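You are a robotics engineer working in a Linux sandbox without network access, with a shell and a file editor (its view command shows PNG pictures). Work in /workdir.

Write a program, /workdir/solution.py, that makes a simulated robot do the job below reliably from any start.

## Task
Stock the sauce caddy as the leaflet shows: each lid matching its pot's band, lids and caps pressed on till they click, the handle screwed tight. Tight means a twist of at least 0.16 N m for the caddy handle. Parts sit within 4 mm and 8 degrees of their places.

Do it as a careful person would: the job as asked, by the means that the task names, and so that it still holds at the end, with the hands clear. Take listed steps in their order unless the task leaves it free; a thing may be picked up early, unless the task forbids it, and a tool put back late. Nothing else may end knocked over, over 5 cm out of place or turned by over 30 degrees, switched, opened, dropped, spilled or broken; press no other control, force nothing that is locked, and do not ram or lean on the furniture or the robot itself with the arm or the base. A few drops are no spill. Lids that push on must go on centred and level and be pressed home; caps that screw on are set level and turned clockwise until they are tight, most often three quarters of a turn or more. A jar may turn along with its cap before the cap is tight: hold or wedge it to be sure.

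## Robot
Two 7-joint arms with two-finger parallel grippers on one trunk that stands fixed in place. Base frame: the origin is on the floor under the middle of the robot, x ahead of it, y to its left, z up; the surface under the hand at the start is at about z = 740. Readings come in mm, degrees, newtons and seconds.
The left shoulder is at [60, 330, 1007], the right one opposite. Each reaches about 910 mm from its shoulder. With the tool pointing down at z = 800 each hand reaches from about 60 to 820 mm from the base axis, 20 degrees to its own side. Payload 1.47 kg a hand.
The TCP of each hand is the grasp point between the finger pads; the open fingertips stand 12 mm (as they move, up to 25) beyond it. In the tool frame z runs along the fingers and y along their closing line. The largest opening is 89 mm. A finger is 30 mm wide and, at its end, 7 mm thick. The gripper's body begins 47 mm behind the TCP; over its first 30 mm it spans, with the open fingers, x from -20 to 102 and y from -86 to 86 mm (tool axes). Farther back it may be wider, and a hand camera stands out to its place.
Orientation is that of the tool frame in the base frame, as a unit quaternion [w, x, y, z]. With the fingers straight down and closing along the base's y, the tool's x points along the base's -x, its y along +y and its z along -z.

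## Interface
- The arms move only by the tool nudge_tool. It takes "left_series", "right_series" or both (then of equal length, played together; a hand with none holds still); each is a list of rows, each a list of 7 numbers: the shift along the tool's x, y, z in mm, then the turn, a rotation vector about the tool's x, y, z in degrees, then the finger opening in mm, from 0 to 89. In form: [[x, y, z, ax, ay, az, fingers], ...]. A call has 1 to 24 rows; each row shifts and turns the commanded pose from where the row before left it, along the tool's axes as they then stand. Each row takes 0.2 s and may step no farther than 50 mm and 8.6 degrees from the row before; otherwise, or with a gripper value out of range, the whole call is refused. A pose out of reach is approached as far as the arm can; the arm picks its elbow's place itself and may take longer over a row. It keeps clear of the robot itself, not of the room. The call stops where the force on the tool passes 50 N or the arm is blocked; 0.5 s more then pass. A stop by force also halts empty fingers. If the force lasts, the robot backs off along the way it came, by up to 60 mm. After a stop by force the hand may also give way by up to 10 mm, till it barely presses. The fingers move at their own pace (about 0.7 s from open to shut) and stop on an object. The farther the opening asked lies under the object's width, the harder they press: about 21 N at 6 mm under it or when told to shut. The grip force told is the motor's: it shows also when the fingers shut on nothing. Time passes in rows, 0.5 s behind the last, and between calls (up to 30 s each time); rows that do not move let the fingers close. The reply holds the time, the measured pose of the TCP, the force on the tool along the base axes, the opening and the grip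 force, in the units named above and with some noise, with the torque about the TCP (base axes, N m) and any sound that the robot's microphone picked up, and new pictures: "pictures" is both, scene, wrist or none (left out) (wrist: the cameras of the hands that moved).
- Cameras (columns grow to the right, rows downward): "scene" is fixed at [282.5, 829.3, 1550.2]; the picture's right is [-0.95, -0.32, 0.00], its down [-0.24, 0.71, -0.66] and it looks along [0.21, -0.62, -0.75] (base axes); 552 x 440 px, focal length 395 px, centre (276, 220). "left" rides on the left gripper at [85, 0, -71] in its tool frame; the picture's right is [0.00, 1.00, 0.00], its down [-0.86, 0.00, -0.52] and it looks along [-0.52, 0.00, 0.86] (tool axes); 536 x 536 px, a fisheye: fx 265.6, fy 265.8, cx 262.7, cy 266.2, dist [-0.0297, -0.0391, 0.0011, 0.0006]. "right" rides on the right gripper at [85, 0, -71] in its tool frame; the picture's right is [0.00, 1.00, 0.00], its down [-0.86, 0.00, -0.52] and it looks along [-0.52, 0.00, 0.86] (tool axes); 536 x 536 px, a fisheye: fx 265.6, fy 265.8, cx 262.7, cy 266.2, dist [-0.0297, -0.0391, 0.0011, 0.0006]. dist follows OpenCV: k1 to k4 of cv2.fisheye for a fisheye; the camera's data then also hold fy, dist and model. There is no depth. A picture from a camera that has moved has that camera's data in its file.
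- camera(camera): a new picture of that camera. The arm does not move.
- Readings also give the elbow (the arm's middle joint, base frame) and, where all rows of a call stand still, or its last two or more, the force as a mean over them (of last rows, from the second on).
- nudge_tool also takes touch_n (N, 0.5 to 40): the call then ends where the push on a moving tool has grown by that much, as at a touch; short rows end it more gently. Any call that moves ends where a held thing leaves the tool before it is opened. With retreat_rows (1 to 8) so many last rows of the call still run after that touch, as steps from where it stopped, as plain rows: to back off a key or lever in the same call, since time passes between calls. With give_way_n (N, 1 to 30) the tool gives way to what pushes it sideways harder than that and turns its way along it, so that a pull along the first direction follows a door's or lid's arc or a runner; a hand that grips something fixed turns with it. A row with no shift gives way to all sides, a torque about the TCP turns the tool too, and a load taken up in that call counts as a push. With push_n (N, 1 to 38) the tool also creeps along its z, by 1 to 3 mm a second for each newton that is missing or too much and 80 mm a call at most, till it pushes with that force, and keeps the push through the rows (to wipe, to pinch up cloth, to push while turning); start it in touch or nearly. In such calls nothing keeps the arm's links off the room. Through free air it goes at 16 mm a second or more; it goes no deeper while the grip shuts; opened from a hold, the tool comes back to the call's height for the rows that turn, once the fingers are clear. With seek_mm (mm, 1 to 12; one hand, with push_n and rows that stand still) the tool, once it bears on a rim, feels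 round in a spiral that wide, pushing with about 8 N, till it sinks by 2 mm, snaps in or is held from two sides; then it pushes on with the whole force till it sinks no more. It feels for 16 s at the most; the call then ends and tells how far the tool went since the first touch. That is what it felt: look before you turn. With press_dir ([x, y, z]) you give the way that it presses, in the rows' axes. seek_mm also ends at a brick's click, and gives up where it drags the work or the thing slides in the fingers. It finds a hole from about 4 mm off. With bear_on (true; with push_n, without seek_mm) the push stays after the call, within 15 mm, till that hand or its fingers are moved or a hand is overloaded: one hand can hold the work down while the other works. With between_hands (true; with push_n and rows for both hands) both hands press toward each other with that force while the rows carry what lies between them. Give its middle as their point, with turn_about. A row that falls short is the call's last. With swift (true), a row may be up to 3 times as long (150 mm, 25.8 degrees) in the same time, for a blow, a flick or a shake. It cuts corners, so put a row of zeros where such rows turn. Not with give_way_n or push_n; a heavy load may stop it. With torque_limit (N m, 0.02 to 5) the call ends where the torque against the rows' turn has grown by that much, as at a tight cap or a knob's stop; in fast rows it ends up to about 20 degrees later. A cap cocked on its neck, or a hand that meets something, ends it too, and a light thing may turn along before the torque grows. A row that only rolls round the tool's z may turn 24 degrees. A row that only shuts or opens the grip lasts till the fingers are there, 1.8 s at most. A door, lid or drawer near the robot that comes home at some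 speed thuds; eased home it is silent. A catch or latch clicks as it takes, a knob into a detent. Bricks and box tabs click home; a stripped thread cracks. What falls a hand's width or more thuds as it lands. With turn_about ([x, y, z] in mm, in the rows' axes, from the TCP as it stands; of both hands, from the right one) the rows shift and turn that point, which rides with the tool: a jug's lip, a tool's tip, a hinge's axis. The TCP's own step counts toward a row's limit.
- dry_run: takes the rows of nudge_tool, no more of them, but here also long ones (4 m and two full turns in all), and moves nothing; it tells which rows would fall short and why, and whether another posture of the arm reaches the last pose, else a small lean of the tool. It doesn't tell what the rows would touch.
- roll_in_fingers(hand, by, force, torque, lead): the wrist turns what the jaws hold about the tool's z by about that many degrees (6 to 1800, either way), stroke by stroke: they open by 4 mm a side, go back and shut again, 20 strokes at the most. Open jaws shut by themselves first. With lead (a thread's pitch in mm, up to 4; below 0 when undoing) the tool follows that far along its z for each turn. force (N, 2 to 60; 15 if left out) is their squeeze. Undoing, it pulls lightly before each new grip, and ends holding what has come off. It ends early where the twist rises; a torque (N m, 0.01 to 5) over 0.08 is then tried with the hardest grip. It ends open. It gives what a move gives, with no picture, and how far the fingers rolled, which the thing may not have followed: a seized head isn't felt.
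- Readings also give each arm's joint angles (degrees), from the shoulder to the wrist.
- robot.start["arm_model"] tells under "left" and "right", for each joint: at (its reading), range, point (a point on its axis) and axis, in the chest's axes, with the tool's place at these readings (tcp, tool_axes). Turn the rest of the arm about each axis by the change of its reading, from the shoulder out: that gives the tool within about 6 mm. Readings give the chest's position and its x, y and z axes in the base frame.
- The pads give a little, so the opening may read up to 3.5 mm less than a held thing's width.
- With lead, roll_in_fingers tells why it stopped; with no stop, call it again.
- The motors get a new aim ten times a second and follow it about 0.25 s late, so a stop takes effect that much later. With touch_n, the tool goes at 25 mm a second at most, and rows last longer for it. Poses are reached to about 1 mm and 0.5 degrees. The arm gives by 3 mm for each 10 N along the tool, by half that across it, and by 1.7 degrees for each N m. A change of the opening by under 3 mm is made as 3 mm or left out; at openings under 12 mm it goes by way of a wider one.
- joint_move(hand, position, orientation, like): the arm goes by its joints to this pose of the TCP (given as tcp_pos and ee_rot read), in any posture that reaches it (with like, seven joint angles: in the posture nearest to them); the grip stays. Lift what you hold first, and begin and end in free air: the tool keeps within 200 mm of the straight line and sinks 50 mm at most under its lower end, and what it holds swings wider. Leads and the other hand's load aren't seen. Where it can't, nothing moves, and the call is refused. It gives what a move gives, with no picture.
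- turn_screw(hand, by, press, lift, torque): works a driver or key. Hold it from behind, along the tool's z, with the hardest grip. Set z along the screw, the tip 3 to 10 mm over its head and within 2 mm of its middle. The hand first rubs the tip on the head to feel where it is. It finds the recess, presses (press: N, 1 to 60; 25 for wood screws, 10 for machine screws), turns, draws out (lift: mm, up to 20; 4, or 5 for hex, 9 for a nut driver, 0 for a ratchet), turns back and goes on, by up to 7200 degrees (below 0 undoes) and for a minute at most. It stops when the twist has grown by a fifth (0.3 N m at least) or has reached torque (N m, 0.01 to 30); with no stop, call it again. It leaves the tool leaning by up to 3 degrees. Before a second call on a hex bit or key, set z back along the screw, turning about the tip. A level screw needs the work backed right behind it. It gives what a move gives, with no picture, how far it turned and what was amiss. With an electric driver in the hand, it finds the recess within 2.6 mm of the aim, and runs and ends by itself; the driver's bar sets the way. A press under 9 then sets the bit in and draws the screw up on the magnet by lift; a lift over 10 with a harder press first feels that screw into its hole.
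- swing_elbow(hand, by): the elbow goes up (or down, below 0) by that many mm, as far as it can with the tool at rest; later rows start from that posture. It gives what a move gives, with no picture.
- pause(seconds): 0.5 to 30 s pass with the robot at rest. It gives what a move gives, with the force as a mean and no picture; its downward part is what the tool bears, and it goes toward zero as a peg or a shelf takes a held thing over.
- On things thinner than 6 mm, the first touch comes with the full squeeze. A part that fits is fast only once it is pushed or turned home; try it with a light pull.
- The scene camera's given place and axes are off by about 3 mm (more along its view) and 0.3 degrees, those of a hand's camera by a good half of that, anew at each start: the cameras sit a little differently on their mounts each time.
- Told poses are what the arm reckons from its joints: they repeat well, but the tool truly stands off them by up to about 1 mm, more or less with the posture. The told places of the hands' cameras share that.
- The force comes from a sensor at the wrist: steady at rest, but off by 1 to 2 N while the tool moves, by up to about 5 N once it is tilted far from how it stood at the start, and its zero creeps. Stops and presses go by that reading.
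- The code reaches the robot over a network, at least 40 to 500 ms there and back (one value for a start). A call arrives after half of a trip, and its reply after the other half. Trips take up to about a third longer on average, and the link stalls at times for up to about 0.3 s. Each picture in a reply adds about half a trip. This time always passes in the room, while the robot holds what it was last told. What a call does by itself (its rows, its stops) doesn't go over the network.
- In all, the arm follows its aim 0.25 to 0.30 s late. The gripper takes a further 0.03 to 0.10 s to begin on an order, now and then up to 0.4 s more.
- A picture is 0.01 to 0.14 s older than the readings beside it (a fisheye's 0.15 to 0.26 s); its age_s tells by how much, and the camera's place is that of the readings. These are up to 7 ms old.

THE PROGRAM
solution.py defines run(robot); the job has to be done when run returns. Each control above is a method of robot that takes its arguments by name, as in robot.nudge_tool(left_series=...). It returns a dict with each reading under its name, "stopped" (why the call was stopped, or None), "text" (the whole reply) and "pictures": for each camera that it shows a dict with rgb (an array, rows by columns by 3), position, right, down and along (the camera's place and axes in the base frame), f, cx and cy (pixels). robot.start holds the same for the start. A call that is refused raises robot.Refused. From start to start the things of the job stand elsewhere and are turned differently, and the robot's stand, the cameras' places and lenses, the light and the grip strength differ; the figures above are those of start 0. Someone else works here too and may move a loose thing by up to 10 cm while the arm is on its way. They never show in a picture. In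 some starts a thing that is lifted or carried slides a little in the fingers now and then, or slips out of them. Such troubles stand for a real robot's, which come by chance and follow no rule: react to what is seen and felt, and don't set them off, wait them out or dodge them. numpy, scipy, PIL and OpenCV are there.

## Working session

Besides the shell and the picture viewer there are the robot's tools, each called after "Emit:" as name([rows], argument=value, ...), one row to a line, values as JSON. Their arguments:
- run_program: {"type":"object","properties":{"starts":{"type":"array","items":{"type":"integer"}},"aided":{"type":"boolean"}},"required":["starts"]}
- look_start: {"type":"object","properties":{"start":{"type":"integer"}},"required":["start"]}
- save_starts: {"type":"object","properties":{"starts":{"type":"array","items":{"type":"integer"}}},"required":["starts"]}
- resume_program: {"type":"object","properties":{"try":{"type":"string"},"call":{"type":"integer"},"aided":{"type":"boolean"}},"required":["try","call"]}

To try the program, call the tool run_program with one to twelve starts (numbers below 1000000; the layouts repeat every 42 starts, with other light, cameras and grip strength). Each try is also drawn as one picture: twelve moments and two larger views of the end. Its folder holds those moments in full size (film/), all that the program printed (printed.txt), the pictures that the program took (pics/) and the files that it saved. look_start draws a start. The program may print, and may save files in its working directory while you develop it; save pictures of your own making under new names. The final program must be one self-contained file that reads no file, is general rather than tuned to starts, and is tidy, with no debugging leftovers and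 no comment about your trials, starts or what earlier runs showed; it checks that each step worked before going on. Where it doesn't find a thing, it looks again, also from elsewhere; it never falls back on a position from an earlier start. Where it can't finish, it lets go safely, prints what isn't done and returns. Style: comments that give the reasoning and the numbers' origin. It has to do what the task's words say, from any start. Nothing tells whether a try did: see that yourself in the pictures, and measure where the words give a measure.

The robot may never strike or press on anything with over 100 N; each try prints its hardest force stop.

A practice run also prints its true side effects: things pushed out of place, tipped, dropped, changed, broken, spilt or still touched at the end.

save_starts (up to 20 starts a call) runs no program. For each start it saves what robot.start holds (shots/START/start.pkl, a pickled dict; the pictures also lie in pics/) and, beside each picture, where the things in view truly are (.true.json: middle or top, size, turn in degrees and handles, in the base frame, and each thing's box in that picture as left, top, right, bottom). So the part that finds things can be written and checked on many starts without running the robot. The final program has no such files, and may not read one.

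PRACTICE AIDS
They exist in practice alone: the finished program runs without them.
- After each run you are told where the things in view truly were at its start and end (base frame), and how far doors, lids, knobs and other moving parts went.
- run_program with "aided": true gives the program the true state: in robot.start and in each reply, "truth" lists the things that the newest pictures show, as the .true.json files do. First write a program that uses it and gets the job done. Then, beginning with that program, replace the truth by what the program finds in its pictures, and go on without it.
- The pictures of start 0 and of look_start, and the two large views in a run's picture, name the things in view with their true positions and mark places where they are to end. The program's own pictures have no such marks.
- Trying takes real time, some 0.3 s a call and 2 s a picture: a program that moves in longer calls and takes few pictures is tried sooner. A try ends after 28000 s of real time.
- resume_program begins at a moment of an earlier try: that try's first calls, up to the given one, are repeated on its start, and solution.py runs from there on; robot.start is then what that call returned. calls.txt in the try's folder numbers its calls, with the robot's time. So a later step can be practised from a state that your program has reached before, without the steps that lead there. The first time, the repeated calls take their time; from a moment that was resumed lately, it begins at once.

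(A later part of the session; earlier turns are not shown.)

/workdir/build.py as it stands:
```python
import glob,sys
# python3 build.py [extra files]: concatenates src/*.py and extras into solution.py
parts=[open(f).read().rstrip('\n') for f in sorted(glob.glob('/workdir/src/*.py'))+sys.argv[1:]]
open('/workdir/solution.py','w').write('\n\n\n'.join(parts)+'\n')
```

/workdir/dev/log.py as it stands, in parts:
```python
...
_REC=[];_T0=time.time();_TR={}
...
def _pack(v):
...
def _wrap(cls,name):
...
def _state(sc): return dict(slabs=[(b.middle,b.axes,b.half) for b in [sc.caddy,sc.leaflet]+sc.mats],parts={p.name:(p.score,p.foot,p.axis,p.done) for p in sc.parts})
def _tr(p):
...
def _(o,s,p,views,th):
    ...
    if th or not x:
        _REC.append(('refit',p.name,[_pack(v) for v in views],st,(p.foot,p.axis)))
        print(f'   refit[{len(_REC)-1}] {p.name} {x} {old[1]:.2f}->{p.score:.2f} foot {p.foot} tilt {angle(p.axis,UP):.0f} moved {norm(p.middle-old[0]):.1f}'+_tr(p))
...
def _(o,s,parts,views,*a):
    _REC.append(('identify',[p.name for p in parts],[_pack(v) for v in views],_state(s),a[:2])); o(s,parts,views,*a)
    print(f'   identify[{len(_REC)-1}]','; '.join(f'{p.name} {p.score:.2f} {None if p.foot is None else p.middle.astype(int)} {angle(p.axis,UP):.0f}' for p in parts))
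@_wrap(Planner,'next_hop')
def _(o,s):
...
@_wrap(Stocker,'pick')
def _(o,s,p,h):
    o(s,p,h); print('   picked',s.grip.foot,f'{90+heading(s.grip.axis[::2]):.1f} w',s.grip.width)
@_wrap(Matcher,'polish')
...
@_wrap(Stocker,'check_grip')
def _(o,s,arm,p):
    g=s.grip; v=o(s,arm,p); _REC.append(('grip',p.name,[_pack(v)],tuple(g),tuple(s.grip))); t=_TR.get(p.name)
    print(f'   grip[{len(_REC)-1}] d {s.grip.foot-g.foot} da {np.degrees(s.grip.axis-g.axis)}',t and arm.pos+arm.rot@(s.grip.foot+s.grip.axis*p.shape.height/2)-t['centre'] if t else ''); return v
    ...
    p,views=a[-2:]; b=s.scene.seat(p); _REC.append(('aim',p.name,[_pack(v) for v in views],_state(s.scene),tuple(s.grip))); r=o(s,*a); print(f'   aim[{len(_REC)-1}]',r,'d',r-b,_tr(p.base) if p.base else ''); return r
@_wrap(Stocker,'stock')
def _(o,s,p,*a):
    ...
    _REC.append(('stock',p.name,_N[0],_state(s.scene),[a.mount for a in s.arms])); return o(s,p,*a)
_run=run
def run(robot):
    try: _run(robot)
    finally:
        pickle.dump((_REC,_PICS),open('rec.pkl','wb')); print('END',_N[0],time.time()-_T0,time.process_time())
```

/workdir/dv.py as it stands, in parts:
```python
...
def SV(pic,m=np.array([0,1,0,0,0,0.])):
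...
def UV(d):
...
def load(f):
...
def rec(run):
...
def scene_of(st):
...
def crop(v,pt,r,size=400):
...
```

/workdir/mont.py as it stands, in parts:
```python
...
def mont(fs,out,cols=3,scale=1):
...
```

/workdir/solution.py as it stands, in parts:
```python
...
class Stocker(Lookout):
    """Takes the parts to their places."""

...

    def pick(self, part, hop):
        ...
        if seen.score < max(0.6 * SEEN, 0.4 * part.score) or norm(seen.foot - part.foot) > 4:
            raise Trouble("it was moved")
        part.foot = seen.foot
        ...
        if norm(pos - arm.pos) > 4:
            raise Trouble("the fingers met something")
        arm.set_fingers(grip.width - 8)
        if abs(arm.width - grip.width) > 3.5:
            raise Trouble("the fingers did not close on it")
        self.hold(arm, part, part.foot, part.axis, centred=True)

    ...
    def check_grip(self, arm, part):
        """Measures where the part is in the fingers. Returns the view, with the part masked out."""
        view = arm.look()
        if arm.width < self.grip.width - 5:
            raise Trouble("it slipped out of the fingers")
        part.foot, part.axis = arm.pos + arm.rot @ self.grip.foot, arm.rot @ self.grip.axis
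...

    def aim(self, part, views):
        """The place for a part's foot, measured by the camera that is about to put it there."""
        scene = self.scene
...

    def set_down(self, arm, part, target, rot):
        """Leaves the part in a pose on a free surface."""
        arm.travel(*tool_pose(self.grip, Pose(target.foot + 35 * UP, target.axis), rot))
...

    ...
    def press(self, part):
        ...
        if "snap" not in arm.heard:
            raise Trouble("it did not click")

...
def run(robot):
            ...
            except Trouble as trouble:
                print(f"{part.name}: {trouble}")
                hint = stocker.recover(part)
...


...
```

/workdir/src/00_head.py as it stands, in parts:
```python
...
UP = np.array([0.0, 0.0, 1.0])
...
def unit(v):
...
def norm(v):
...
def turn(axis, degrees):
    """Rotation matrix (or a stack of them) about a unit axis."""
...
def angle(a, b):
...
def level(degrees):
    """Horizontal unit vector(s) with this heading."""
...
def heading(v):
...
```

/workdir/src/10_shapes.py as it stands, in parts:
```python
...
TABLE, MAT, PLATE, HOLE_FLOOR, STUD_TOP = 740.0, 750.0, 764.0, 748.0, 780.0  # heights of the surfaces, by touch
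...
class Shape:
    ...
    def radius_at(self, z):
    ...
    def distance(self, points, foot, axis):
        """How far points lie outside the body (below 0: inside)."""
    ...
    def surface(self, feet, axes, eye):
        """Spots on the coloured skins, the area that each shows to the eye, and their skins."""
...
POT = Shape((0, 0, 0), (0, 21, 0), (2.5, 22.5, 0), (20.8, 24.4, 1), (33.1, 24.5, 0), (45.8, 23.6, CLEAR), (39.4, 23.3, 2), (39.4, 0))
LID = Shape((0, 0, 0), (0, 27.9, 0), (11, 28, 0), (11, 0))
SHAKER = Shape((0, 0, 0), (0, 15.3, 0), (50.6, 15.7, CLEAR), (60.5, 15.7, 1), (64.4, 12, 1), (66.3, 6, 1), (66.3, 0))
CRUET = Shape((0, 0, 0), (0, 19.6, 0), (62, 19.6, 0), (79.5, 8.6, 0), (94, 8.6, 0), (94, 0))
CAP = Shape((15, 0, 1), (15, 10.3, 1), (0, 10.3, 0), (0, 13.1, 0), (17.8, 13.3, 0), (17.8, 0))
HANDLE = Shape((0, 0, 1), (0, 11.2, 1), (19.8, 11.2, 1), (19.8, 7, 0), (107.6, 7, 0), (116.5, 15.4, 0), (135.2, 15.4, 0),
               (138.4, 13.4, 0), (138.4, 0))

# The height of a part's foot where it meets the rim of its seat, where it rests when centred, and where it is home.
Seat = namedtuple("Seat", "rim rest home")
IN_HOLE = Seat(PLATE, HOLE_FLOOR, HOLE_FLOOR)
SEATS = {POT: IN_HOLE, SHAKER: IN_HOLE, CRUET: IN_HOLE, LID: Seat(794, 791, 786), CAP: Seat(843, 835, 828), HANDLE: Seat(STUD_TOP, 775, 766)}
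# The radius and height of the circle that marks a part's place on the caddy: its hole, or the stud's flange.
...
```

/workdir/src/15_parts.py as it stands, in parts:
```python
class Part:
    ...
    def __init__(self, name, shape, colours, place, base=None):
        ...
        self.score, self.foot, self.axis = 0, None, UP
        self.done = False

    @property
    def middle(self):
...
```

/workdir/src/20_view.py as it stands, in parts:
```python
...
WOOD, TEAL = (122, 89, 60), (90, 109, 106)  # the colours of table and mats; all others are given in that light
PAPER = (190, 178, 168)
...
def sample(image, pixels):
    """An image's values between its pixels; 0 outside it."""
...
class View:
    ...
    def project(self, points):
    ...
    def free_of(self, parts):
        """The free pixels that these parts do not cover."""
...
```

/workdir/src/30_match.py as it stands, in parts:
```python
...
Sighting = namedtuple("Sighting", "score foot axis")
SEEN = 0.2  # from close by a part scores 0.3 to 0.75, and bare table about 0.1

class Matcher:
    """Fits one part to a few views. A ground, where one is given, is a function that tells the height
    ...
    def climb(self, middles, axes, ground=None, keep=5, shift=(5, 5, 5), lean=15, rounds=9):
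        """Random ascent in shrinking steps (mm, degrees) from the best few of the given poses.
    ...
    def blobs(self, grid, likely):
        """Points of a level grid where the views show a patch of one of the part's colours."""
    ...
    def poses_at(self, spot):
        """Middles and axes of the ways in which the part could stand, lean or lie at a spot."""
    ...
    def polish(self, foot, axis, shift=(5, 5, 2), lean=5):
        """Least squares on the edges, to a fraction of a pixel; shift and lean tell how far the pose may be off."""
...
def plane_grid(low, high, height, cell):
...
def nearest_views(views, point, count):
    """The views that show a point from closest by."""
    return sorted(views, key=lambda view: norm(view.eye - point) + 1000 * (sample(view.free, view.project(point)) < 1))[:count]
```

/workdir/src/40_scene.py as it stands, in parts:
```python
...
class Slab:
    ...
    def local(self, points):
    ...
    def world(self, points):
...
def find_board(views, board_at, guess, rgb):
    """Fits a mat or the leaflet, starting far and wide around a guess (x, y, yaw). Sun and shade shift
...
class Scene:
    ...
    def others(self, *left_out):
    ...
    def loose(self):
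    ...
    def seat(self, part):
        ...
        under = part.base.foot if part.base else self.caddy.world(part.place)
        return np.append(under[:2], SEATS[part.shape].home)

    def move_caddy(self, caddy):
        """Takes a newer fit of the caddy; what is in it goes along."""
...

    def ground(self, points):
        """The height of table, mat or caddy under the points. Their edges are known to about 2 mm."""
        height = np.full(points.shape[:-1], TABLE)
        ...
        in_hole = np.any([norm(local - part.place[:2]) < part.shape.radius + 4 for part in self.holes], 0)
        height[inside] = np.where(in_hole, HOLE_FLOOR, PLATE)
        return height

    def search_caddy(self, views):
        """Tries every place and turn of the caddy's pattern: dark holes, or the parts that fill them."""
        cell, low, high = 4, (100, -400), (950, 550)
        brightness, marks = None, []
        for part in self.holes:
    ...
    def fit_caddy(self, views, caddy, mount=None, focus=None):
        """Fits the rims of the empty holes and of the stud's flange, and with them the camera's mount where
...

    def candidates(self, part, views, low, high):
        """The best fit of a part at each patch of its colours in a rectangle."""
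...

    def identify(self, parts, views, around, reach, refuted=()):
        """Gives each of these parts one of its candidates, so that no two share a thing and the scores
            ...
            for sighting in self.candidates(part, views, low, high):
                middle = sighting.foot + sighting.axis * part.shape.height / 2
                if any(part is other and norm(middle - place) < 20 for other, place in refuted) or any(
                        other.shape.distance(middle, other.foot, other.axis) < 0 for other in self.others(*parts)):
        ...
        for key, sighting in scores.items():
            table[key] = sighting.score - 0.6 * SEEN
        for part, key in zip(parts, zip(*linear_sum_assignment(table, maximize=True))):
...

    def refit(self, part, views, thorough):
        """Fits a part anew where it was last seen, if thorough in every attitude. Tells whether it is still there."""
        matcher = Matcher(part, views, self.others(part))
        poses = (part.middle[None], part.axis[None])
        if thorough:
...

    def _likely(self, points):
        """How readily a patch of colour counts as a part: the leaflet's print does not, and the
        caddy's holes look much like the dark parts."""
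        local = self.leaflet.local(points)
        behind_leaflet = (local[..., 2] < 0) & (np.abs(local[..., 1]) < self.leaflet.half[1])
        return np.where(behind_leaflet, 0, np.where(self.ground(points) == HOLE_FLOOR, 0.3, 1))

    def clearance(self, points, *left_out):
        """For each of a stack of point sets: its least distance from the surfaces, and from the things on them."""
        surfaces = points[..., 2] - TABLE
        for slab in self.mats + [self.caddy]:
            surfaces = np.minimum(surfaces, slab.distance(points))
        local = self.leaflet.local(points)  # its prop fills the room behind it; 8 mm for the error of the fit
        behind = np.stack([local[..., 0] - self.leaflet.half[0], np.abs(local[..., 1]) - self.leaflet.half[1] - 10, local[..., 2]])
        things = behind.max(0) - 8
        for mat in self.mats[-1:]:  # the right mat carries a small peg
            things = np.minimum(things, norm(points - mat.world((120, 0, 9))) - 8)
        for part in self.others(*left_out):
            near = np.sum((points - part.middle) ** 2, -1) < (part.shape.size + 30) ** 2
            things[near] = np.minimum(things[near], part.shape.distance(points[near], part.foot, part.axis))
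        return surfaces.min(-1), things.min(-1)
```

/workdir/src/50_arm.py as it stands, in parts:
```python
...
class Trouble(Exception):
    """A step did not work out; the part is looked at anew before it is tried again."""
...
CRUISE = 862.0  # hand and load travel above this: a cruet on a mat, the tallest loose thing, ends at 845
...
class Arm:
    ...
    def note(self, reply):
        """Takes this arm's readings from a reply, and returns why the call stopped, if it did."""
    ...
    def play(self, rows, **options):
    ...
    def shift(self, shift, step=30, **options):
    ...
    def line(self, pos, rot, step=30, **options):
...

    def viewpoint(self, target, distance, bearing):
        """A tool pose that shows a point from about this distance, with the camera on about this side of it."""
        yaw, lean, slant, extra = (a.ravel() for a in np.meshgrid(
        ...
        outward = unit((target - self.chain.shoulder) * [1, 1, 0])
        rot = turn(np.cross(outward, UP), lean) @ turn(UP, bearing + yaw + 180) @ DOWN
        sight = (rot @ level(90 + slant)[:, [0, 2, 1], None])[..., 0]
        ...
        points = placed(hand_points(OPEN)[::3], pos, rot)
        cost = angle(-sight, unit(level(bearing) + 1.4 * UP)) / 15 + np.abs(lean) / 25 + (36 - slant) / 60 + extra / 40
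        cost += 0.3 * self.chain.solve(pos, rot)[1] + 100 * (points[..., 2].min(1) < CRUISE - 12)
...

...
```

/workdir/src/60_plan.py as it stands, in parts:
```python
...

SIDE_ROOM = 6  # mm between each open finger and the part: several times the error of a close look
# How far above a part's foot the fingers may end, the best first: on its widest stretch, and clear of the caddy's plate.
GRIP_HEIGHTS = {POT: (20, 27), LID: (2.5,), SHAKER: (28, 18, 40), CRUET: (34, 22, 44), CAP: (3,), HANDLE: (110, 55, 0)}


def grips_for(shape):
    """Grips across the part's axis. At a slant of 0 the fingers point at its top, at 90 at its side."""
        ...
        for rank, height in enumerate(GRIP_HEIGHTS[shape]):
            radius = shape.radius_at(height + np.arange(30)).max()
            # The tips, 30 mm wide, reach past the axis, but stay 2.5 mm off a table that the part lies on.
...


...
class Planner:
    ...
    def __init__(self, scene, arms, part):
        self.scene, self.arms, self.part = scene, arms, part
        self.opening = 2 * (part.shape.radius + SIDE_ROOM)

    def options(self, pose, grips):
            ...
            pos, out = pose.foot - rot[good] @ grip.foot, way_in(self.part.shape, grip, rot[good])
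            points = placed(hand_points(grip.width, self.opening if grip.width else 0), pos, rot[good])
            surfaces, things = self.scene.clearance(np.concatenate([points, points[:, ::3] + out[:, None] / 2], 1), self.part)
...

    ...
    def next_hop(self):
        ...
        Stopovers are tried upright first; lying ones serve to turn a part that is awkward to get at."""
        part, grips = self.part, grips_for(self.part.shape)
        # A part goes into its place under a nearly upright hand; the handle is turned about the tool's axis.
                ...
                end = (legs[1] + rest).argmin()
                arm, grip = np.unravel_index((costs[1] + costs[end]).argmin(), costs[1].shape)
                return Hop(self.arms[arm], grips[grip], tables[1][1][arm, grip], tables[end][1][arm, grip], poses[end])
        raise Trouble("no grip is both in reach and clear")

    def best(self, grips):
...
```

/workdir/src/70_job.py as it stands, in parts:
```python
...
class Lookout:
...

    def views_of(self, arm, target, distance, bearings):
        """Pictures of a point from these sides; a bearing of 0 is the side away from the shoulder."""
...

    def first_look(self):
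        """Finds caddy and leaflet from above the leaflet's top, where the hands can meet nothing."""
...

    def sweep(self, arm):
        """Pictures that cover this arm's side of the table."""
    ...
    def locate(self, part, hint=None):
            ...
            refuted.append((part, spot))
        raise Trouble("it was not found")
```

View /workdir/v/a.png

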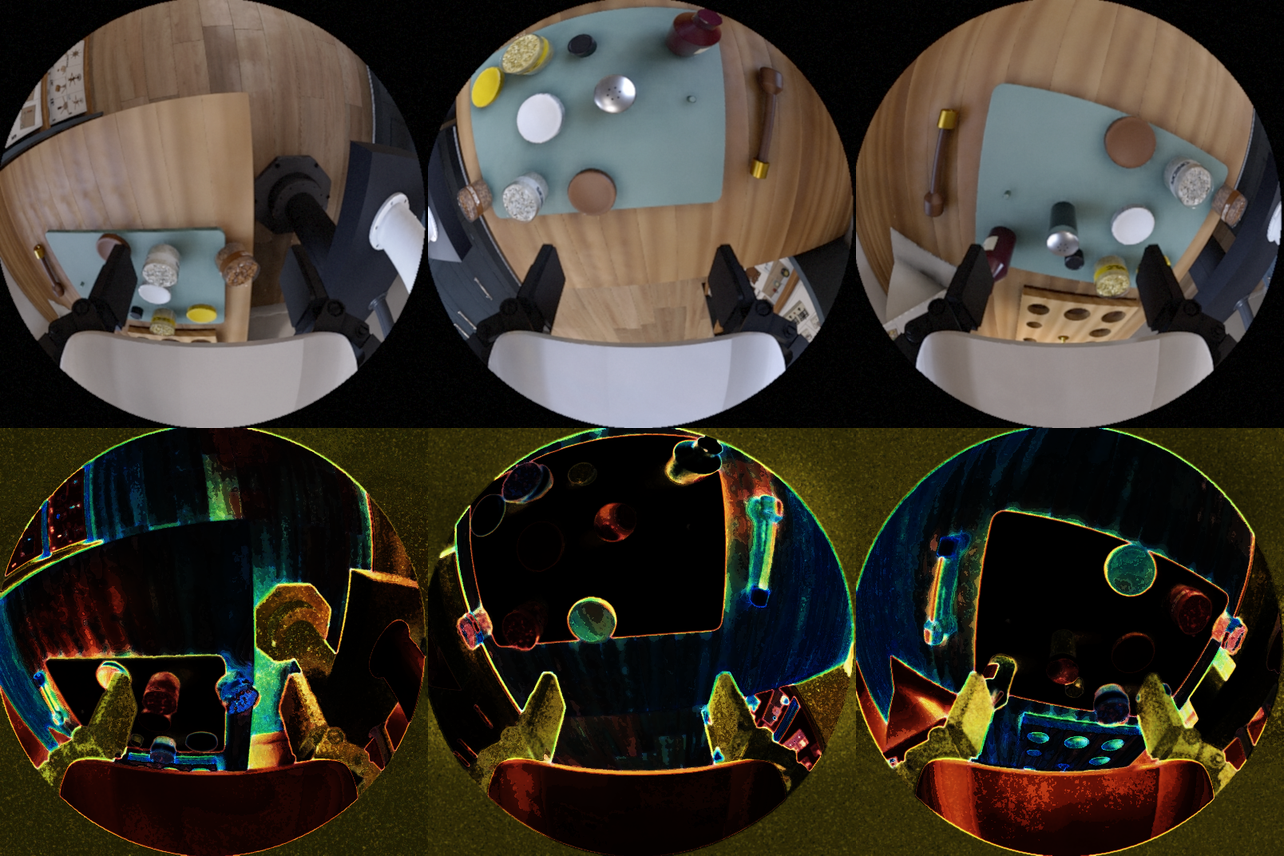

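```bash
cd /workdir && sed -n '1,78p;491,530p' runs/016_start4/calls.txt | awk '{printf "%s%.1f ", substr($4,1,1), $2-p; p=$2} END{print ""}'; sed -n '/== celery lid/,/== onion lid/p' runs/016_start4/printed.txt | cut -c1-130 | tail -22; grep -B3 'heard snap' runs/016_start4/printed.txt | cut -c1-100 | tail -12
cat > /tmp/d.py <<'EOF'
import sys; sys.path.insert(0,'/workdir')
from dv import *
A=[]
for s in range(42):
  D,sc=load(f'lay/{s}.pkl'); C=np.array([t['centre'] for n,t in D['T'].items() if 'caddy' not in n]+[sc.parts[-1].middle])
  L=sc.mats[0].local(C[C[:,1]>sc.caddy.middle[1]]); Rr=sc.mats[1].local(C[C[:,1]<sc.caddy.middle[1]])
  A.append([*L[:,:2].min(0),*L[:,:2].max(0),*Rr[:,:2].min(0),*Rr[:,:2].max(0),*(sc.mats[0].middle-sc.caddy.middle)[:2],*(sc.mats[1].middle-sc.caddy.middle)[:2],*(sc.mats[0].middle-sc.mats[1].middle)[:2],heading(sc.mats[0].axes[:,0]),heading(sc.mats[1].axes[:,0])])
A=np.array(A); print(A.min(0).round()); print(np.median(A,0).round()); print(A.max(0).round())
print((A[:,-1]-A[:,-2]).round(1)); print((np.degrees(np.arctan2(-A[:,-4],A[:,-3]))-A[:,-1]).round(1))
EOF
python3 /tmp/d.py
```

```text
n1.3 n1.1 j2.2 n1.3 j2.7 n1.3 j3.3 j5.4 n1.3 j4.7 n1.3 j3.2 n1.2 n1.3 n1.4 j4.5 n1.1 n1.3 n1.6 j3.5 n1.2 j4.6 n1.2 j4.6 n1.3 j4.7 n1.3 j4.2 n1.4 j1.7 j1.4 j2.9 n1.3 j3.3 j3.7 n2.1 j4.7 n1.3 j3.2 n1.1 n1.3 n1.4 j4.5 n1.2 n1.3 n1.6 j2.2 n1.3 j4.5 n1.3 j4.6 n1.3 j4.6 n1.3 j4.3 n1.3 j3.9 n1.3 j30.7 n1.3 j3.8 n1.3 j3.8 n1.4 j5.2 n1.3 n1.3 n2.8 n2.2 n1.7 j2.4 n2.0 n1.9 n1.3 n1.5 n4.4 n1.5 n1.4 n877.4 n1.4 j3.5 j2.6 n1.2 j3.7 n1.3 j3.6 n1.4 j4.7 j4.0 n2.2 n2.1 n2.5 n2.0 n2.1 j2.4 n1.3 n1.7 n1.3 n1.4 n2.7 n1.5 n1.3 n2.1 n1.2 j2.0 n1.3 n2.2 n1.1 n1.1 n1.1 n1.1 n1.1 n1.0 n1.1 n1.1 n1.1 n1.1 n1.0 
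        caddy 0.95 [538.   72.8] -91.17 
        polish n1 0.41 d [ 1.   0.8 -0. ] a 0.0
   aim[85] [467.8 112.  786. ] d [0.6 0.9 0. ]  err [ 0.8  0.  -0.1] ttilt 0
        polish n1 0.50 d [-0.  -0.1 -0.2] a 0.1
        polish n1 0.51 d [ 0.6 -0.2  0.2] a 1.4
   grip[86] d [-0.1  0.   0.2] da [-0.  -0.1  0. ] [ 0.4  0.6 -1.4]
        caddy 0.98 [537.9  72.8] -91.14 
        polish n2 0.33 d [ 0.1  0.3 -0. ] a 0.0
   aim[87] [467.7 112.3 786. ] d [-0.1  0.3  0. ]  err [ 0.7  0.3 -0.1] ttilt 0
       touch_n  tcp [468.4 112.5 813. ] foot [467.9 112.8 787.4] F [ 0.3 -0.1  0.5] T [1. 6. 3.] w 56.1
       touch_n stop tcp [468.  113.5 824.5] foot None F [0.3 0.1 0.9] T [-1.  5.  1.] w 0.0
         tcp [468.3 113.9 824.4] foot None F [-0.5 -1.1  6.3] T [-8.  7.  2.] w 0.0
         tcp [468.2 113.8 824.4] foot None F [-0.4  0.   8.3] T [-8.  8.  1.] w 0.0
         tcp [468.4 113.8 824.3] foot None F [-1.4 -1.1 11.4] T [-13.  10.   2.] w 0.0
         tcp [468.4 113.8 824.2] foot None F [-1.2 -1.  13.9] T [-16.   9.   1.] w 0.0
         tcp [468.3 113.8 824.2] foot None F [-0.6 -0.8 16. ] T [-17.   8.   1.] w 0.0
         tcp [468.4 113.9 824.1] foot None F [-1.4 -1.7 19. ] T [-24.  13.   1.] w 0.0
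         tcp [468.4 113.9 824. ] foot None F [-1.4 -2.  21.6] T [-24.  11.   1.] w 0.0
         tcp [468.3 113.9 824. ] foot None F [-0.6 -1.6 22.5] T [-20.  11.   2.] w 0.0
      heard snap # 529
         tcp [468.  113.6 823. ] foot None F [-0.5 -0.4 23.6] T [-26.  10.   1.] w 0.0
== onion lid call 530 t 994 cpu 128
         tcp [463.2 -38.4 822.9] foot None F [-2.8  1.  21.9] T [33.  4. -2.] w 0.0
      heard snap # 612
--
         tcp [543.9 182.7 823.3] foot None F [-1.  -0.2 14.8] T [ 20. -11.  -1.] w 0.0
         tcp [544.  182.6 823.3] foot None F [-2.6  0.3 18.3] T [21. -7. -1.] w 0.0
         tcp [544.1 182.8 823.2] foot None F [-3.3 -0.1 21.3] T [20. -5.  0.] w 0.0
      heard snap # 649
--
         tcp [616.6 178.2 875.3] foot None F [-1.7 -1.2  8.4] T [37.  8.  1.] w 0.0
         tcp [616.4 178.1 875.2] foot None F [-1.8 -0.7 11.1] T [39.  5.  1.] w 0.0
         tcp [616.4 178.2 875.1] foot None F [-1.9 -1.  13. ] T [36.  2.  1.] w 0.0
      heard snap # 1171
[-178. -171.   45.   80. -178. -204.   96.   77.  -67.  279.  -70. -335.  -19.  600.   -6.   -5.]
[-151. -107.  148.  127. -154. -120.  199.  111.  -27.  308.  -27. -311.    0.  619.   -0.   -0.]
[-116.  -75.  242.  209. -118.  -81.  261.  179.   59.  351.   62. -269.   18.  635.    5.    5.]
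[ 0.  -1.8  0.9 -0.5 -3.6 -5.2  3.   0.2 -0.6  2.7 -2.9 -5.  -0.3 -2.  -2.2 -2.9  0.5  2.8  1.4  0.1 -0.3  1.5  3.1  0.6  0.3  0.2  2.1  0.3  2.  -0.9 -0.5 -1.2 -0.1  0.2  5.1  0.2  1.   0.  -0.3
  4.2  0.   6.1]
[-0.1  4.1 -0.4  1.4  3.3 -0.3  1.   0.  -0.6  1.5  2.4  3.2 -0.2 -1.6  1.7  1.1  0.3  1.7 -0.  -0.2  0.5  1.5 -2.5 -0.4 -0.1  0.5 -0.5 -0.   1.   0.3 -0.   1.8  0.4  0.4 -5.6 -0.3 -0.8 -0.1  0.3
 -0.3  0.1 -0.3]
```

```bash
cd /workdir && cat > t15.py <<'EOF'
# top view of lay/N around a part
from dv import *
o=[]
for a in sys.argv[1:]:
  s,n=a.split(':'); D,sc=load(f'lay/{s}.pkl'); vs=[SV(p) for p in pickle.load(open(f'sv/{s}.pkl','rb'))['pics']]
  p=[q for q in sc.parts if q.name==n][0]
  o+=[crop(v,p.middle,130,420) for v in nearest_views(vs,p.middle,2)]
mont(o,'v/a.png',4,.8)
EOF
python3 t15.py "1:vinegar cruet" "2:tomato pot"
```

```text
(no output)
```

View /workdir/v/a.png

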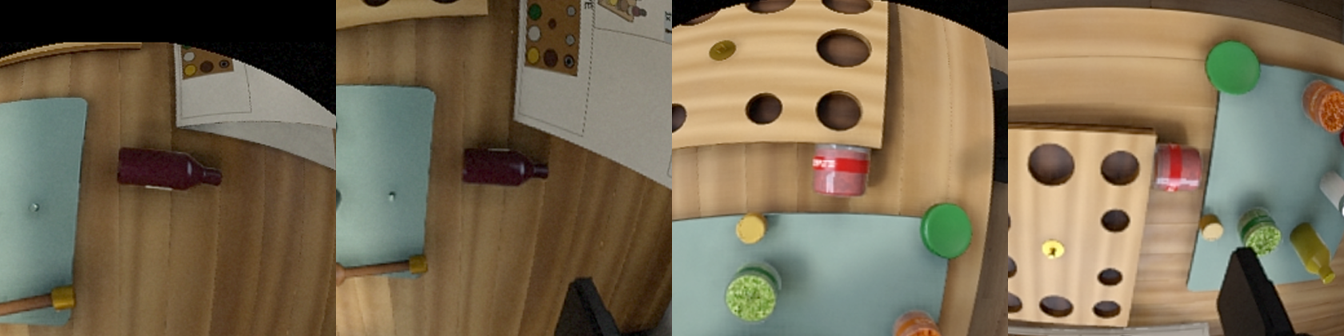

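```bash
cd /workdir && cat > ed.py <<'EOF'
def sub(f,*pairs):
    import glob
    p=glob.glob(f'/workdir/src/{f}*')[0] if '/' not in f else '/workdir/'+f; s=open(p).read()
    for a,b in zip(pairs[::2],pairs[1::2]):
        if isinstance(a,tuple):
            i=s.index(a[0]); j=s.index(a[1],i) if a[1] else len(s); s=s[:i]+b+s[j:]
        else:
            assert s.count(a)==1,(s.count(a),a); s=s.replace(a,b)
    open(p,'w').write(s)
EOF
python3 - <<'EOF'
from ed import sub
sub('10','LID: Seat(794, 791, 786), CAP: Seat(843, 835, 828), HANDLE: Seat(STUD_TOP, 775, 766)}','LID: Seat(794, 786.5), CAP: Seat(843, 831.5), HANDLE: Seat(STUD_TOP, 769)}',
'''where it meets the rim of its seat, where it rests when centred, and where it is home.
Seat = namedtuple("Seat", "rim rest home")
IN_HOLE = Seat(PLATE, HOLE_FLOOR, HOLE_FLOOR)''','''where it meets the rim of its seat, and where it comes to rest when centred.
Seat = namedtuple("Seat", "rim rest")
IN_HOLE = Seat(PLATE, HOLE_FLOOR)''')
sub('30','''    return sorted(views, key=lambda view: norm(view.eye - point) + 1000 * (sample(view.free, view.project(point)) < 1))[:count]''',
'''    around = point + 30 * level(np.arange(0, 360, 45))
    return sorted(views, key=lambda view: norm(view.eye - point) - 600 * sample(view.free, view.project(around)).mean())[:count]''',
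'The views that show a point from closest by.','The views that show the surroundings of a point best and from closest by.')
sub('40','SEATS[part.shape].home','SEATS[part.shape].rest',
'''    def move_caddy(self''','''    def in_place(self, part):
        return norm(part.foot - self.seat(part)) < 4 and angle(part.axis, UP) < 8

    def move_caddy(self''',
'''The height of table, mat or caddy under the points.''','''The height of table, mat, caddy or stocked part under the points.''',
'''HOLE_FLOOR, PLATE)
        return height''','''HOLE_FLOOR, PLATE)
        for part in self.parts:
            if part.done and len(local):
                z, r = part.shape.wall[::-1].T
                top = np.interp(norm(local - part.place[:2]) + 2, np.maximum.accumulate(r), z, right=-np.inf)
                height[inside] = np.maximum(height[inside], part.foot[2] + top)
        return height''',
('    def candidates(self','    def identify('),'''    def candidates(self, part, views, around, reach):
        """The best fit of a part at each patch of its colours in a square."""
        grid = plane_grid(around - reach, around + reach, MAT + min(part.shape.radius, 0.8 * part.shape.height), 3)
        grid = grid[self._likely(grid).any(1)]
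        found = []
        for spot in Matcher(part, views).blobs(grid, self._likely) if len(grid) > 1 else []:
            matcher = Matcher(part, nearest_views(views, spot, 3))
            _, foot, axis = matcher.climb(*matcher.poses_at(spot), self.ground, keep=3, rounds=7)[0]
            middle = foot + axis * part.shape.height / 2
            score, foot, axis = matcher.climb(np.array([middle] * 2), np.array([axis, UP]), self.ground, rounds=7)[0]
            found.append(Sighting(score * self._likely(middle[None])[0] ** 0.3, foot, axis))
        return sorted(found, key=lambda sighting: -sighting.score)

''',
('    def identify(','                middle = sighting.foot'),'''    def identify(self, parts, views, around, reach, least):
        """Gives each of these parts one of its candidates with at least that score, so that no two
        share a thing and the scores add up best. Returns the parts that got none."""
        things, scores = [], {}
        for row, part in enumerate(parts):
            for sighting in self.candidates(part, views, around, reach):
''',
'any(part is other and norm(middle - place) < 20 for other, place in refuted)','any(norm(middle - place) < 20 for place in part.ruled_out)',
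('            table[key] = sighting.score - 0.6','    def refit('),'''            table[key] = sighting.score - least
        missing = []
        for part, key in zip(parts, zip(*linear_sum_assignment(table, maximize=True))):
            if table[key] > 0:
                part.score, part.foot, part.axis = scores[key]
            else:
                missing.append(part)
        return missing

''',
('        poses = (part.middle[None]','    def _likely'),'''        half = part.shape.height / 2
        best = Sighting(0, part.foot, part.axis)
        for _ in range(1 + thorough):
            poses = (best.foot[None] + best.axis * half, best.axis[None])
            if thorough:
                poses = map(np.concatenate, zip(poses, matcher.poses_at(poses[0][0])))
            best = max(matcher.climb(*poses, self.ground, keep=6), key=lambda found: found.score + 0.02 * (found.axis[2] > 0.99))
        best = matcher.polish(*best[1:])
        if thorough:  # it may lean on another loose thing, higher than the ground would have it
            aloft = matcher.polish(*matcher.climb(best.foot[None] + best.axis * half, best.axis[None], rounds=16)[0][1:])
            best = aloft if aloft.score > best.score + 0.03 else best
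        if best.score < max(SEEN, 0.6 * part.score):
            return False
        part.score, foot, axis = best
        if angle(axis, UP) < 6:
            foot, axis = foot + (axis - UP) * half, UP
        shell = part.shape.shell(foot, axis)
        sunk = (self.ground(shell) - shell[:, 2]).max()
        _, part.foot, part.axis = matcher.polish(foot + UP * sunk * (abs(sunk) < 3), axis, shift=(3, 3, 0.01), lean=0.01)
        return True

''',
('    def _likely',None),'''    def _likely(self, points):
        """How readily a patch of colour counts as a part: not on the leaflet, nor on the floor, which shows from
        30 mm before the mats and 160 mm beside the right one. The caddy's holes look much like the dark parts."""
        local = self.leaflet.local(points)
        behind_leaflet = (local[..., 2] < 0) & (np.abs(local[..., 1]) < self.leaflet.half[1])
        left, right = (mat.local(points) for mat in self.mats)
        ahead = np.where(left[..., 1] + right[..., 1] > 0, left[..., 0], right[..., 0])
        on_table = (ahead > -192) & (ahead < 400) & (right[..., 1] > -285)
        return (on_table & ~behind_leaflet) * np.where(self.ground(points) == HOLE_FLOOR, 0.3, 1)

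    def clearance(self, points, *left_out):
        """For each of a stack of point sets: its least distance from the surfaces, and from the things on them."""
        local = self.leaflet.local(points)  # its prop fills the room behind it; 8 mm for the error of the fit
        surfaces, things = points[..., 2] - PLATE, np.maximum((np.abs(local[..., 1]) - self.leaflet.half[1] - 5), local[..., 2])
        things = np.maximum(things, local[..., 0] - self.leaflet.half[0]) - 8
        is_low = points[..., 2] < CRUISE + 50
        low = points[is_low]
        surfaces[is_low] = np.min([low[:, 2] - TABLE] + [slab.distance(low) for slab in self.mats + [self.caddy]], 0)
        gaps = things[is_low]
        for mat in self.mats[1:]:  # the right mat carries a small peg
            gaps = np.minimum(gaps, norm(low - mat.world((120, 0, 9))) - 8)
        for part in self.others(*left_out):
            near = np.flatnonzero(np.abs(low[:, 1] - part.middle[1]) < part.shape.size + 30)
            near = near[norm(low[near] - part.middle) < part.shape.size + 30]
            gaps[near] = np.minimum(gaps[near], part.shape.distance(low[near], part.foot, part.axis))
        things[is_low] = gaps
        return surfaces.min(-1), things.min(-1)
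''')
sub('15','''        self.done = False
''','''        self.ruled_out = []  # places where something else was taken for it
        self.done = False
''')
sub('50','''    def viewpoint(self, target, distance, bearing):
        """A tool pose that shows a point from about this distance, with the camera on about this side of it."""''',
'''    def viewpoint(self, target, distance, side):
        """A tool pose that shows a point from about this distance and direction, if there is one."""''',
'turn(UP, bearing + yaw + 180)','turn(UP, heading(side) + yaw)',
'angle(-sight, unit(level(bearing) + 1.4 * UP))','angle(-sight, side)')
sub('60','{POT: (20, 27), LID: (2.5,), SHAKER: (28, 18, 40), CRUET: (34, 22, 44), CAP: (3,), HANDLE: (110, 55, 0)}',
'{POT: (21, 28, 6), LID: (2.5,), SHAKER: (26, 38, 5), CRUET: (34, 20, 3, 81), CAP: (3, -6), HANDLE: (110, 55, 0)}',
'radius = shape.radius_at(height + np.arange(30)).max()','radius = shape.radius_at(height + np.arange(25)).max()',
'''        self.opening = 2 * (part.shape.radius + SIDE_ROOM)
''','''        self.grips = grips_for(part.shape)
''','self.opening if grip.width else 0','opening_for(self.part) if grip.width else 0',
'''def grips_for(shape):''','''def opening_for(part):
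    """6 mm of room for each finger: several times the error of a close look."""
    return 2 * (part.shape.radius + 6)


def grips_for(shape):''',
'''SIDE_ROOM = 6  # mm between each open finger and the part: several times the error of a close look
''','',
'part, grips = self.part, grips_for(self.part.shape)','part, grips = self.part, self.grips',
'''                arm, grip = np.unravel_index((costs[1] + costs[end]).argmin(), costs[1].shape)
                return Hop(self.arms[arm], grips[grip], tables[1][1][arm, grip], tables[end][1][arm, grip], poses[end])
        raise Trouble("no grip is both in reach and clear")
''','''                return self._hop(tables[1], tables[end], poses[end])
        return None

    def hop_away(self, point):
        """A leg that takes the part out of the way of a hand at that point."""
        here = self.options(Pose(self.part.foot, self.part.axis), self.grips)
        poses = self.stopovers([UP], 8) + self.stopovers(level(np.arange(0, 360, 90)), 3)
        hops = (self._hop(here, self.options(pose, self.grips), pose) for pose in poses if norm(pose.foot - point) > 150)
        return next(filter(None, hops), None) if np.isfinite(here[0]).any() else None

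    def _hop(self, here, there, target):
        costs = here[0] + there[0]
        best = np.unravel_index(costs.argmin(), costs.shape)
        return Hop(self.arms[best[0]], self.grips[best[1]], here[1][best], there[1][best], target) if costs[best] < np.inf else None
''')
sub('70',('    def views_of(','    def first_look'),'''    def views_of(self, arm, target, distance, bearings, slope=0.7):
        """Pictures of a point from these sides, 35 degrees off the vertical unless the slope says
        otherwise. A bearing of 0 is the side away from the shoulder."""
        views = []
        for bearing in bearings:
            pose = arm.viewpoint(target, distance, UP + slope * level(heading(target - arm.chain.shoulder) + bearing))
            if pose:
                self.use(arm).travel(*pose)
                views.append(arm.look())
        return views

''',
('    def sweep(',None),'''    def sweep(self, arm, offset=0):
        """Pictures from straight above that cover this arm's mat and a hand's length around it."""
        spots = [(x, 200) for x in (-150, -30, 90, 200)] + [(x, 390) for x in (200, 90, -30, -150)]
        return [view for x, y in spots for view in self.views_of(
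            arm, self.scene.caddy.middle + [x, (y + offset) * arm.side, 0], 235, [0], slope=0)]

    def survey(self):
        """Finds everything, and makes sure of the parts that were hard to tell, since the hands have to keep clear of all."""
        scene = self.scene
        self.first_look()
        views = [view for arm in self.arms[::-1] for view in self.calibrate(arm) + self.sweep(arm)]
        x, y, _ = scene.caddy.middle
        scene.leaflet = find_board(views, leaflet_at, (x + 220, y, 0), PAPER) or scene.leaflet
        for arm in self.arms:
            guess = (x - 20, y + 310 * arm.side, 0)
            mat = find_board(views, mat_at, guess, TEAL) or find_board(self.sweep(arm, 60), mat_at, guess, TEAL)
            if not mat:
                raise Trouble("a mat was not found")
            scene.mats.append(mat)
        scene.identify(scene.parts, views, scene.caddy.middle, 700, 0.6 * SEEN)
        for part in scene.parts:
            if part.score < SURE:
                self.locate(part)

    def search_table(self, offset):
        """Identifies all loose parts anew."""
        scene, views = self.scene, []
        for arm in self.arms:
            views += self.views_of(arm, scene.caddy.middle, 260, (-120, 120), slope=0.4) + self.sweep(arm, offset)
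        return scene.identify(scene.loose(), views, scene.caddy.middle, 800, 0.6 * SEEN)

    def locate(self, part):
        """Looks at a part from three sides, which also shows its neighbours. Where it is not, it is
        sought around there and then all over the table. Tells whether it was found."""
        scene = self.scene
        for attempt in range(7):
            if part.foot is None and part in self.search_table(30 * (attempt % 4)):
                continue
            spot = part.middle
            views = self.views_of(self.nearest_arm(spot), spot, 220, np.array([-120, 0, 120]) + 25 * attempt)
            lost = [other for other in scene.others() if not other.done and norm(other.middle - spot) < 110
                    and not (views and scene.refit(other, views, other is part))]
            missing = scene.identify(lost, views, spot, 220, 0.8 * SURE) if views else lost
            if part not in lost:
                return True
            if part in missing or attempt % 3 == 2:
                part.foot, part.ruled_out = None, part.ruled_out[-2:] + [spot]
        return False
''')
sub('30','''SEEN = 0.2  # from close by a part scores 0.3 to 0.75, and bare table about 0.1''','''SEEN, SURE = 0.2, 0.36  # bare table scores about 0.1, a look-alike up to 0.3, and the right part 0.3 to 0.75''')
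EOF
cat > src/80_work.py <<'EOF'
# ---------------------------------------------------------------- doing the job

TIGHT = 0.24  # N m: half as much again as the task asks for


class Stocker(Lookout):
    """Takes the parts to their places."""

    def __init__(self, robot):
        super().__init__(robot)
        self.arm = self.arms[0]  # the arm that last took a part
        self.grip = None  # how that part sits in the fingers, while it does
        self.source = None  # its pose before, and the tool axes that it was taken with

    def held(self):
        return Pose(self.arm.pos + self.arm.rot @ self.grip.foot, self.arm.rot @ self.grip.axis)

    def hold(self, part):
        """Notes how a part sits in the hand, and takes it off the table."""
        arm = self.arm
        self.grip = Grip((part.foot - arm.pos) @ arm.rot, part.axis @ arm.rot, arm.width, 0)
        arm.load, part.foot = part.shape.shell(*self.grip[:2]), None

    def glance(self, part):
        """One picture from where the hand is. Tells whether the part is where it is thought to be, and refines that."""
        seen = Matcher(part, [self.arm.look()], self.scene.others(part)).polish(part.foot, part.axis, shift=(2, 2, 0.1), lean=0.1)
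        if seen.score < max(0.6 * SEEN, 0.4 * part.score) or norm(seen.foot - part.foot) > 4:
            return False
        part.foot = seen.foot
        return True

    def pick(self, part, arm, grip, rot):
        """Closes the fingers on a part."""
        pos, rot = tool_pose(grip, part, rot)
        self.arm, arm.opening = self.use(arm), opening_for(part)
        arm.travel(pos + way_in(part.shape, grip, rot), rot)
        if not self.glance(part):
            raise Trouble("it was moved")
        pos, rot = tool_pose(grip, part, rot)
        arm.shift(pos - arm.pos, step=5, touch_n=5)
        if norm(pos - arm.pos) > 4:
            raise Trouble("the fingers met something")
        arm.set_fingers(grip.width - 8)
        if abs(arm.width - grip.width) > 3.5:
            raise Trouble("the fingers did not close on it")
        self.source, closing = (Pose(part.foot, part.axis), rot), arm.rot[:, 1]
        # The pads have centred it between them.
        part.foot = part.foot - (part.foot - arm.pos) @ closing * closing
        part.axis, part.ruled_out = unit(part.axis - part.axis @ closing * closing), []
        self.hold(part)

    def check_grip(self, part):
        """Measures where the part is in the fingers. Returns the view, with the part masked out."""
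        view = self.arm.look()
        if self.arm.width < self.grip.width - 5:
            raise Trouble("it slipped out of the fingers")
        part.foot, part.axis = self.held()
        matcher = Matcher(part, [view])
        kept = matcher.polish(part.foot, part.axis, shift=(0.5, 0.5, 0.5), lean=1)
        slid = matcher.polish(*matcher.climb(part.middle[None], part.axis[None], lean=8, rounds=20)[0][1:], shift=(3, 3, 3))
        _, part.foot, part.axis = slid if slid.score > kept.score + 0.07 else kept
        view.free = view.free_of([part])
        self.hold(part)
        return view

    def release(self, part):
        arm, (part.foot, part.axis) = self.arm, self.held()
        arm.set_fingers(opening_for(part))
        out, self.grip, arm.load = way_in(part.shape, self.grip, arm.rot), None, arm.load[:0]
        arm.shift(out, step=15)

    def set_down(self, part, target, rot):
        """Leaves the part in a pose on a free surface."""
        self.arm.travel(*tool_pose(self.grip, Pose(target.foot + 35 * UP, target.axis), rot))
        self.check_grip(part)
        self.arm.line(*tool_pose(self.grip, Pose(target.foot + 14 * UP, target.axis), rot))
        self.arm.shift(-24 * UP, step=1.5, touch_n=3)
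        self.release(part)

    def aim(self, part, views):
        """The place for a part's foot, measured by the camera that is about to put it there."""
        scene, base = self.scene, part.base
        agreement, caddy, _ = scene.fit_caddy(views, scene.caddy, focus=part)
        if agreement > 0.4:
            scene.move_caddy(caddy)
        if base:
            base.foot = Matcher(base, views, scene.others(base)).polish(base.foot, UP, shift=(1, 1, 0.01), lean=0.01).foot
        return scene.seat(part)

    def put_in(self, part, rot):
        """Lowers the part onto its seat, and feels whether it gets there."""
        arm, seat, views, place = self.arm, SEATS[part.shape], [], self.scene.seat(part)

        def over(height):
            return tool_pose(self.grip, Pose(np.append(place[:2], height), UP), rot)

        def short():
            return self.held().foot[2] - seat.rest

        # From higher up the part does not yet hide its seat; from lower down the picture is more exact.
        for go, height in ((arm.travel, max(CRUISE, seat.rim + 45)), (arm.line, seat.rim + 16)):
            go(*over(height))
            views.append(self.check_grip(part))
            place = self.aim(part, views)
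        arm.line(*over(seat.rim + 6))
        arm.heard, slack = "", 0.4 * (seat.rim - seat.rest)
        arm.shift(-(short() + 8) * UP, step=1.5, touch_n=5)
        if short() > slack:  # it rubs in its hole, or has met the rim
            arm.shift(-(short() + 8) * UP, step=1.5, touch_n=9)
        if short() > slack:
            arm.play([np.zeros(6)] * 2, push_n=6, seek_mm=3, press_dir=(-UP @ arm.rot).tolist())
        if short() > 1.4 * slack:
            raise Trouble("it did not go onto its seat")

    def press(self, part):
        """Presses a lid or cap until it clicks: with the shut fingertips, since a grip would slide off its rim."""
        arm, grip, rot = Planner(self.scene, self.arms, part).best(presses_for(part.shape))
        pos, rot = tool_pose(grip, Pose(part.foot, UP), rot)
        self.use(arm).set_fingers(0)
        arm.travel(pos + 8 * UP, rot)
        arm.shift(-20 * UP, step=1.5, touch_n=3)
        start, rest, arm.heard = arm.pos, arm.force, ""
        for _ in range(16):
            force = arm.force - rest
            if "snap" in arm.heard or force[2] > 41:  # such fits take up to 35 N; a call stops at 50
                break
            # A pushing arm also yields sideways: steer against that drift, and with the side force (0.15 mm a newton).
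            arm.shift((start - arm.pos + 0.15 * force) * [1, 1, 0] - 3 * UP)
        arm.shift(35 * UP)
        if "snap" not in arm.heard:
            raise Trouble("it did not click")

    def screw(self, part):
        """Turns the handle down its stud, which takes about three turns of 1.25 mm."""
        if not self.grip:
            planner = Planner(self.scene, self.arms, part)
            self.pick(part, *planner.best(planner.grips[:1]))
        arm, stopped = self.arm, None
        for _ in range(4):
            stopped = stopped or arm.note(arm.robot.roll_in_fingers(hand=arm.name, by=1440, force=20, torque=TIGHT, lead=1.25))
        self.release(part)
        if "torque asked for" not in (stopped or "") or not self.glance(part) or not self.scene.in_place(part):
            raise Trouble("it did not get tight")

    def make_room(self, part):
        """Moves the nearest loose neighbour aside."""
        for other in sorted(self.scene.others(part), key=lambda other: norm(other.middle - part.middle)):
            if not other.done and norm(other.middle - part.middle) < 140 and self.locate(other):
                if hop := Planner(self.scene, self.arms, other).hop_away(part.middle):
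                    return other, hop
        raise Trouble("no grip is both in reach and clear")

    def bring(self, part):
        """Takes a part to its seat, leg by leg; each is planned from a new look."""
        for _ in range(7):
            if not self.locate(part):
                raise Trouble("it was not found")
            if self.scene.in_place(part) and not part.base:
                return
            hop = Planner(self.scene, self.arms, part).next_hop()
            self.part, hop = (part, hop) if hop else self.make_room(part)
            self.pick(self.part, hop.arm, hop.grip, hop.take)
            if hop.target:
                self.set_down(self.part, hop.target, hop.leave)
                continue
            self.put_in(part, hop.leave)
            if part.shape is HANDLE:
                return
            self.release(part)
            part.foot, part.axis = self.scene.seat(part), UP
            if self.glance(part):
                return
        raise Trouble("it would not stay where it was put")

    def stock(self, part):
        self.part = part
        self.bring(part)
        if part.shape is HANDLE:
            self.screw(part)
        elif part.base and "snap" not in self.arm.heard:
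            self.press(part)
        part.done = True

    def recover(self):
        """Gets the hands empty and clear. A part still held goes back; one that fell is first sought below the hand."""
        arm, part = self.arm, self.part
        try:
            if self.grip and arm.width > self.grip.width - 5:
                self.set_down(part, *self.source)
        except Trouble as trouble:
            print(f"{part.name}: {trouble}")
        if self.grip:
            below = self.held().foot
            part.foot, part.axis = np.append(below[:2], self.scene.ground(below[None])), UP
            self.grip, arm.load = None, arm.load[:0]
        arm.set_fingers(max(arm.opening, opening_for(part)))
        for arm in self.arms:
            arm.shift(arm.above(arm.pos, arm.rot) - arm.pos)


def run(robot):
    stocker = Stocker(robot)
    try:
        stocker.survey()
        for part in stocker.scene.parts:
            for _ in range(5):
                try:
                    if not part.done and (not part.base or part.base.done):
                        stocker.stock(part)
                except Trouble as trouble:
                    print(f"{part.name}: {trouble}")
                    stocker.recover()
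    except Trouble as trouble:
        print(trouble)
    for arm in stocker.arms:
        arm.shift(max(1020 - arm.pos[2], 0) * UP)
    left = [part.name for part in stocker.scene.loose()]
    print("Not done: " + ", ".join(left) if left else "The caddy is stocked.")
EOF
python3 - <<'EOF'
from ed import sub
sub('dev/log.py',"def _(o,s,p,h):\n    o(s,p,h)","def _(o,s,p,*h):\n    o(s,p,*h)",
"def _(o,s,arm,p):\n    g=s.grip; v=o(s,arm,p); _REC.append(('grip',p.name,[_pack(v)],tuple(g),tuple(s.grip))); t=_TR.get(p.name)",
"def _(o,s,p):\n    arm=s.arm; g=s.grip; v=o(s,p); t=_TR.get(p.name); _REC.append(('grip',p.name,[_pack(v)],tuple(g),tuple(s.grip),t))",
"o(s,parts,views,*a)\n","x=o(s,parts,views,*a)\n    if not parts: return x\n","for p in parts))\n","for p in parts),'MISSING' if x else '',*[p.name for p in x]); return x\n",
"st,(p.foot,p.axis)))","st,(p.foot,p.axis),_TR.get(p.name)))",
"@_wrap(Stocker,'stock')","""@_wrap(Stocker,'glance')
def _(o,s,p):
    st=_state(s.scene); f=p.foot; x=o(s,p); _REC.append(('glance',p.name,[_pack(s.arm.view())],st)); print(f'   glance[{len(_REC)-1}]',x,p.foot-f,_tr(p)); return x
@_wrap(Stocker,'screw')
def _(o,s,p):
    r=s.arm.robot; f=r.roll_in_fingers
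    def g(**k): x=f(**k); print('   rolled',x.get('fingers rolled'),x[k['hand']+'_tcp_pos']); return x
    r.roll_in_fingers=g; o(s,p)
@_wrap(Stocker,'stock')""",
"_run=run\n","_run=run\n_print=print\n_LOG=open('log.txt','w')\ndef print(*a):\n    _print(*a,file=_LOG,flush=True)\n    if not str(a[0]).startswith((' ','==')): _print(*[str(x)[:110] for x in a])\n")
EOF
python3 build.py dev/log.py; cat > /tmp/d.py <<'EOF'
import sys; sys.path.insert(0,'/workdir')
from dv import *
R,P=rec('016'); sc=scene_of(R[0][3]); vs=[UV(P[i]) for i in R[0][2]]; t0=time.time()
print(sc.identify(sc.parts,vs,sc.caddy.middle,700,.12),time.time()-t0,[(p.name,round(float(p.score),2)) for p in sc.parts],sc.by['walnut pot'].middle)
p=sc.parts[0]; t0=time.time(); print(sc.refit(p,[UV(P[i]) for i in R[2][2]],True),time.time()-t0)
EOF
python3 /tmp/d.py & python3 t14.py 1 2; wait
```

```text
[] 30.984929084777832 [('carrot pot', 0.53), ('celery pot', 0.55), ('onion pot', 0.46), ('garlic pot', 0.57), ('tomato pot', 0.43), ('walnut pot', 0.31), ('carrot lid', 0.62), ('celery lid', 0.57), ('onion lid', 0.71), ('garlic lid', 0.65), ('tomato lid', 0.57), ('walnut lid', 0.54), ('salt shaker', 0.5), ('pepper shaker', 0.55), ('oil cruet', 0.43), ('vinegar cruet', 0.39), ('oil cap', 0.51), ('vinegar cap', 0.37), ('handle', 0.4)] [ 377.84 -317.35  769.15]
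True 1.0800223350524902
1 48s tomato pot:l-55>l0; walnut lid:r-12; vinegar cruet:r90>l-36; handle:r-36>r0
2 54s garlic pot:r12; tomato pot:l-90>l-36; carrot lid:l12; garlic lid:l12>press12; walnut lid:l24; pepper shaker:r24; vinegar cruet:r0>l0; handle:r72>l-36>l0
```

```bash
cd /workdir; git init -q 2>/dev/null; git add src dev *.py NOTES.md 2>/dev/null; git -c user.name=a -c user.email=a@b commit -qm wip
```

```text
bash: git: command not found
```

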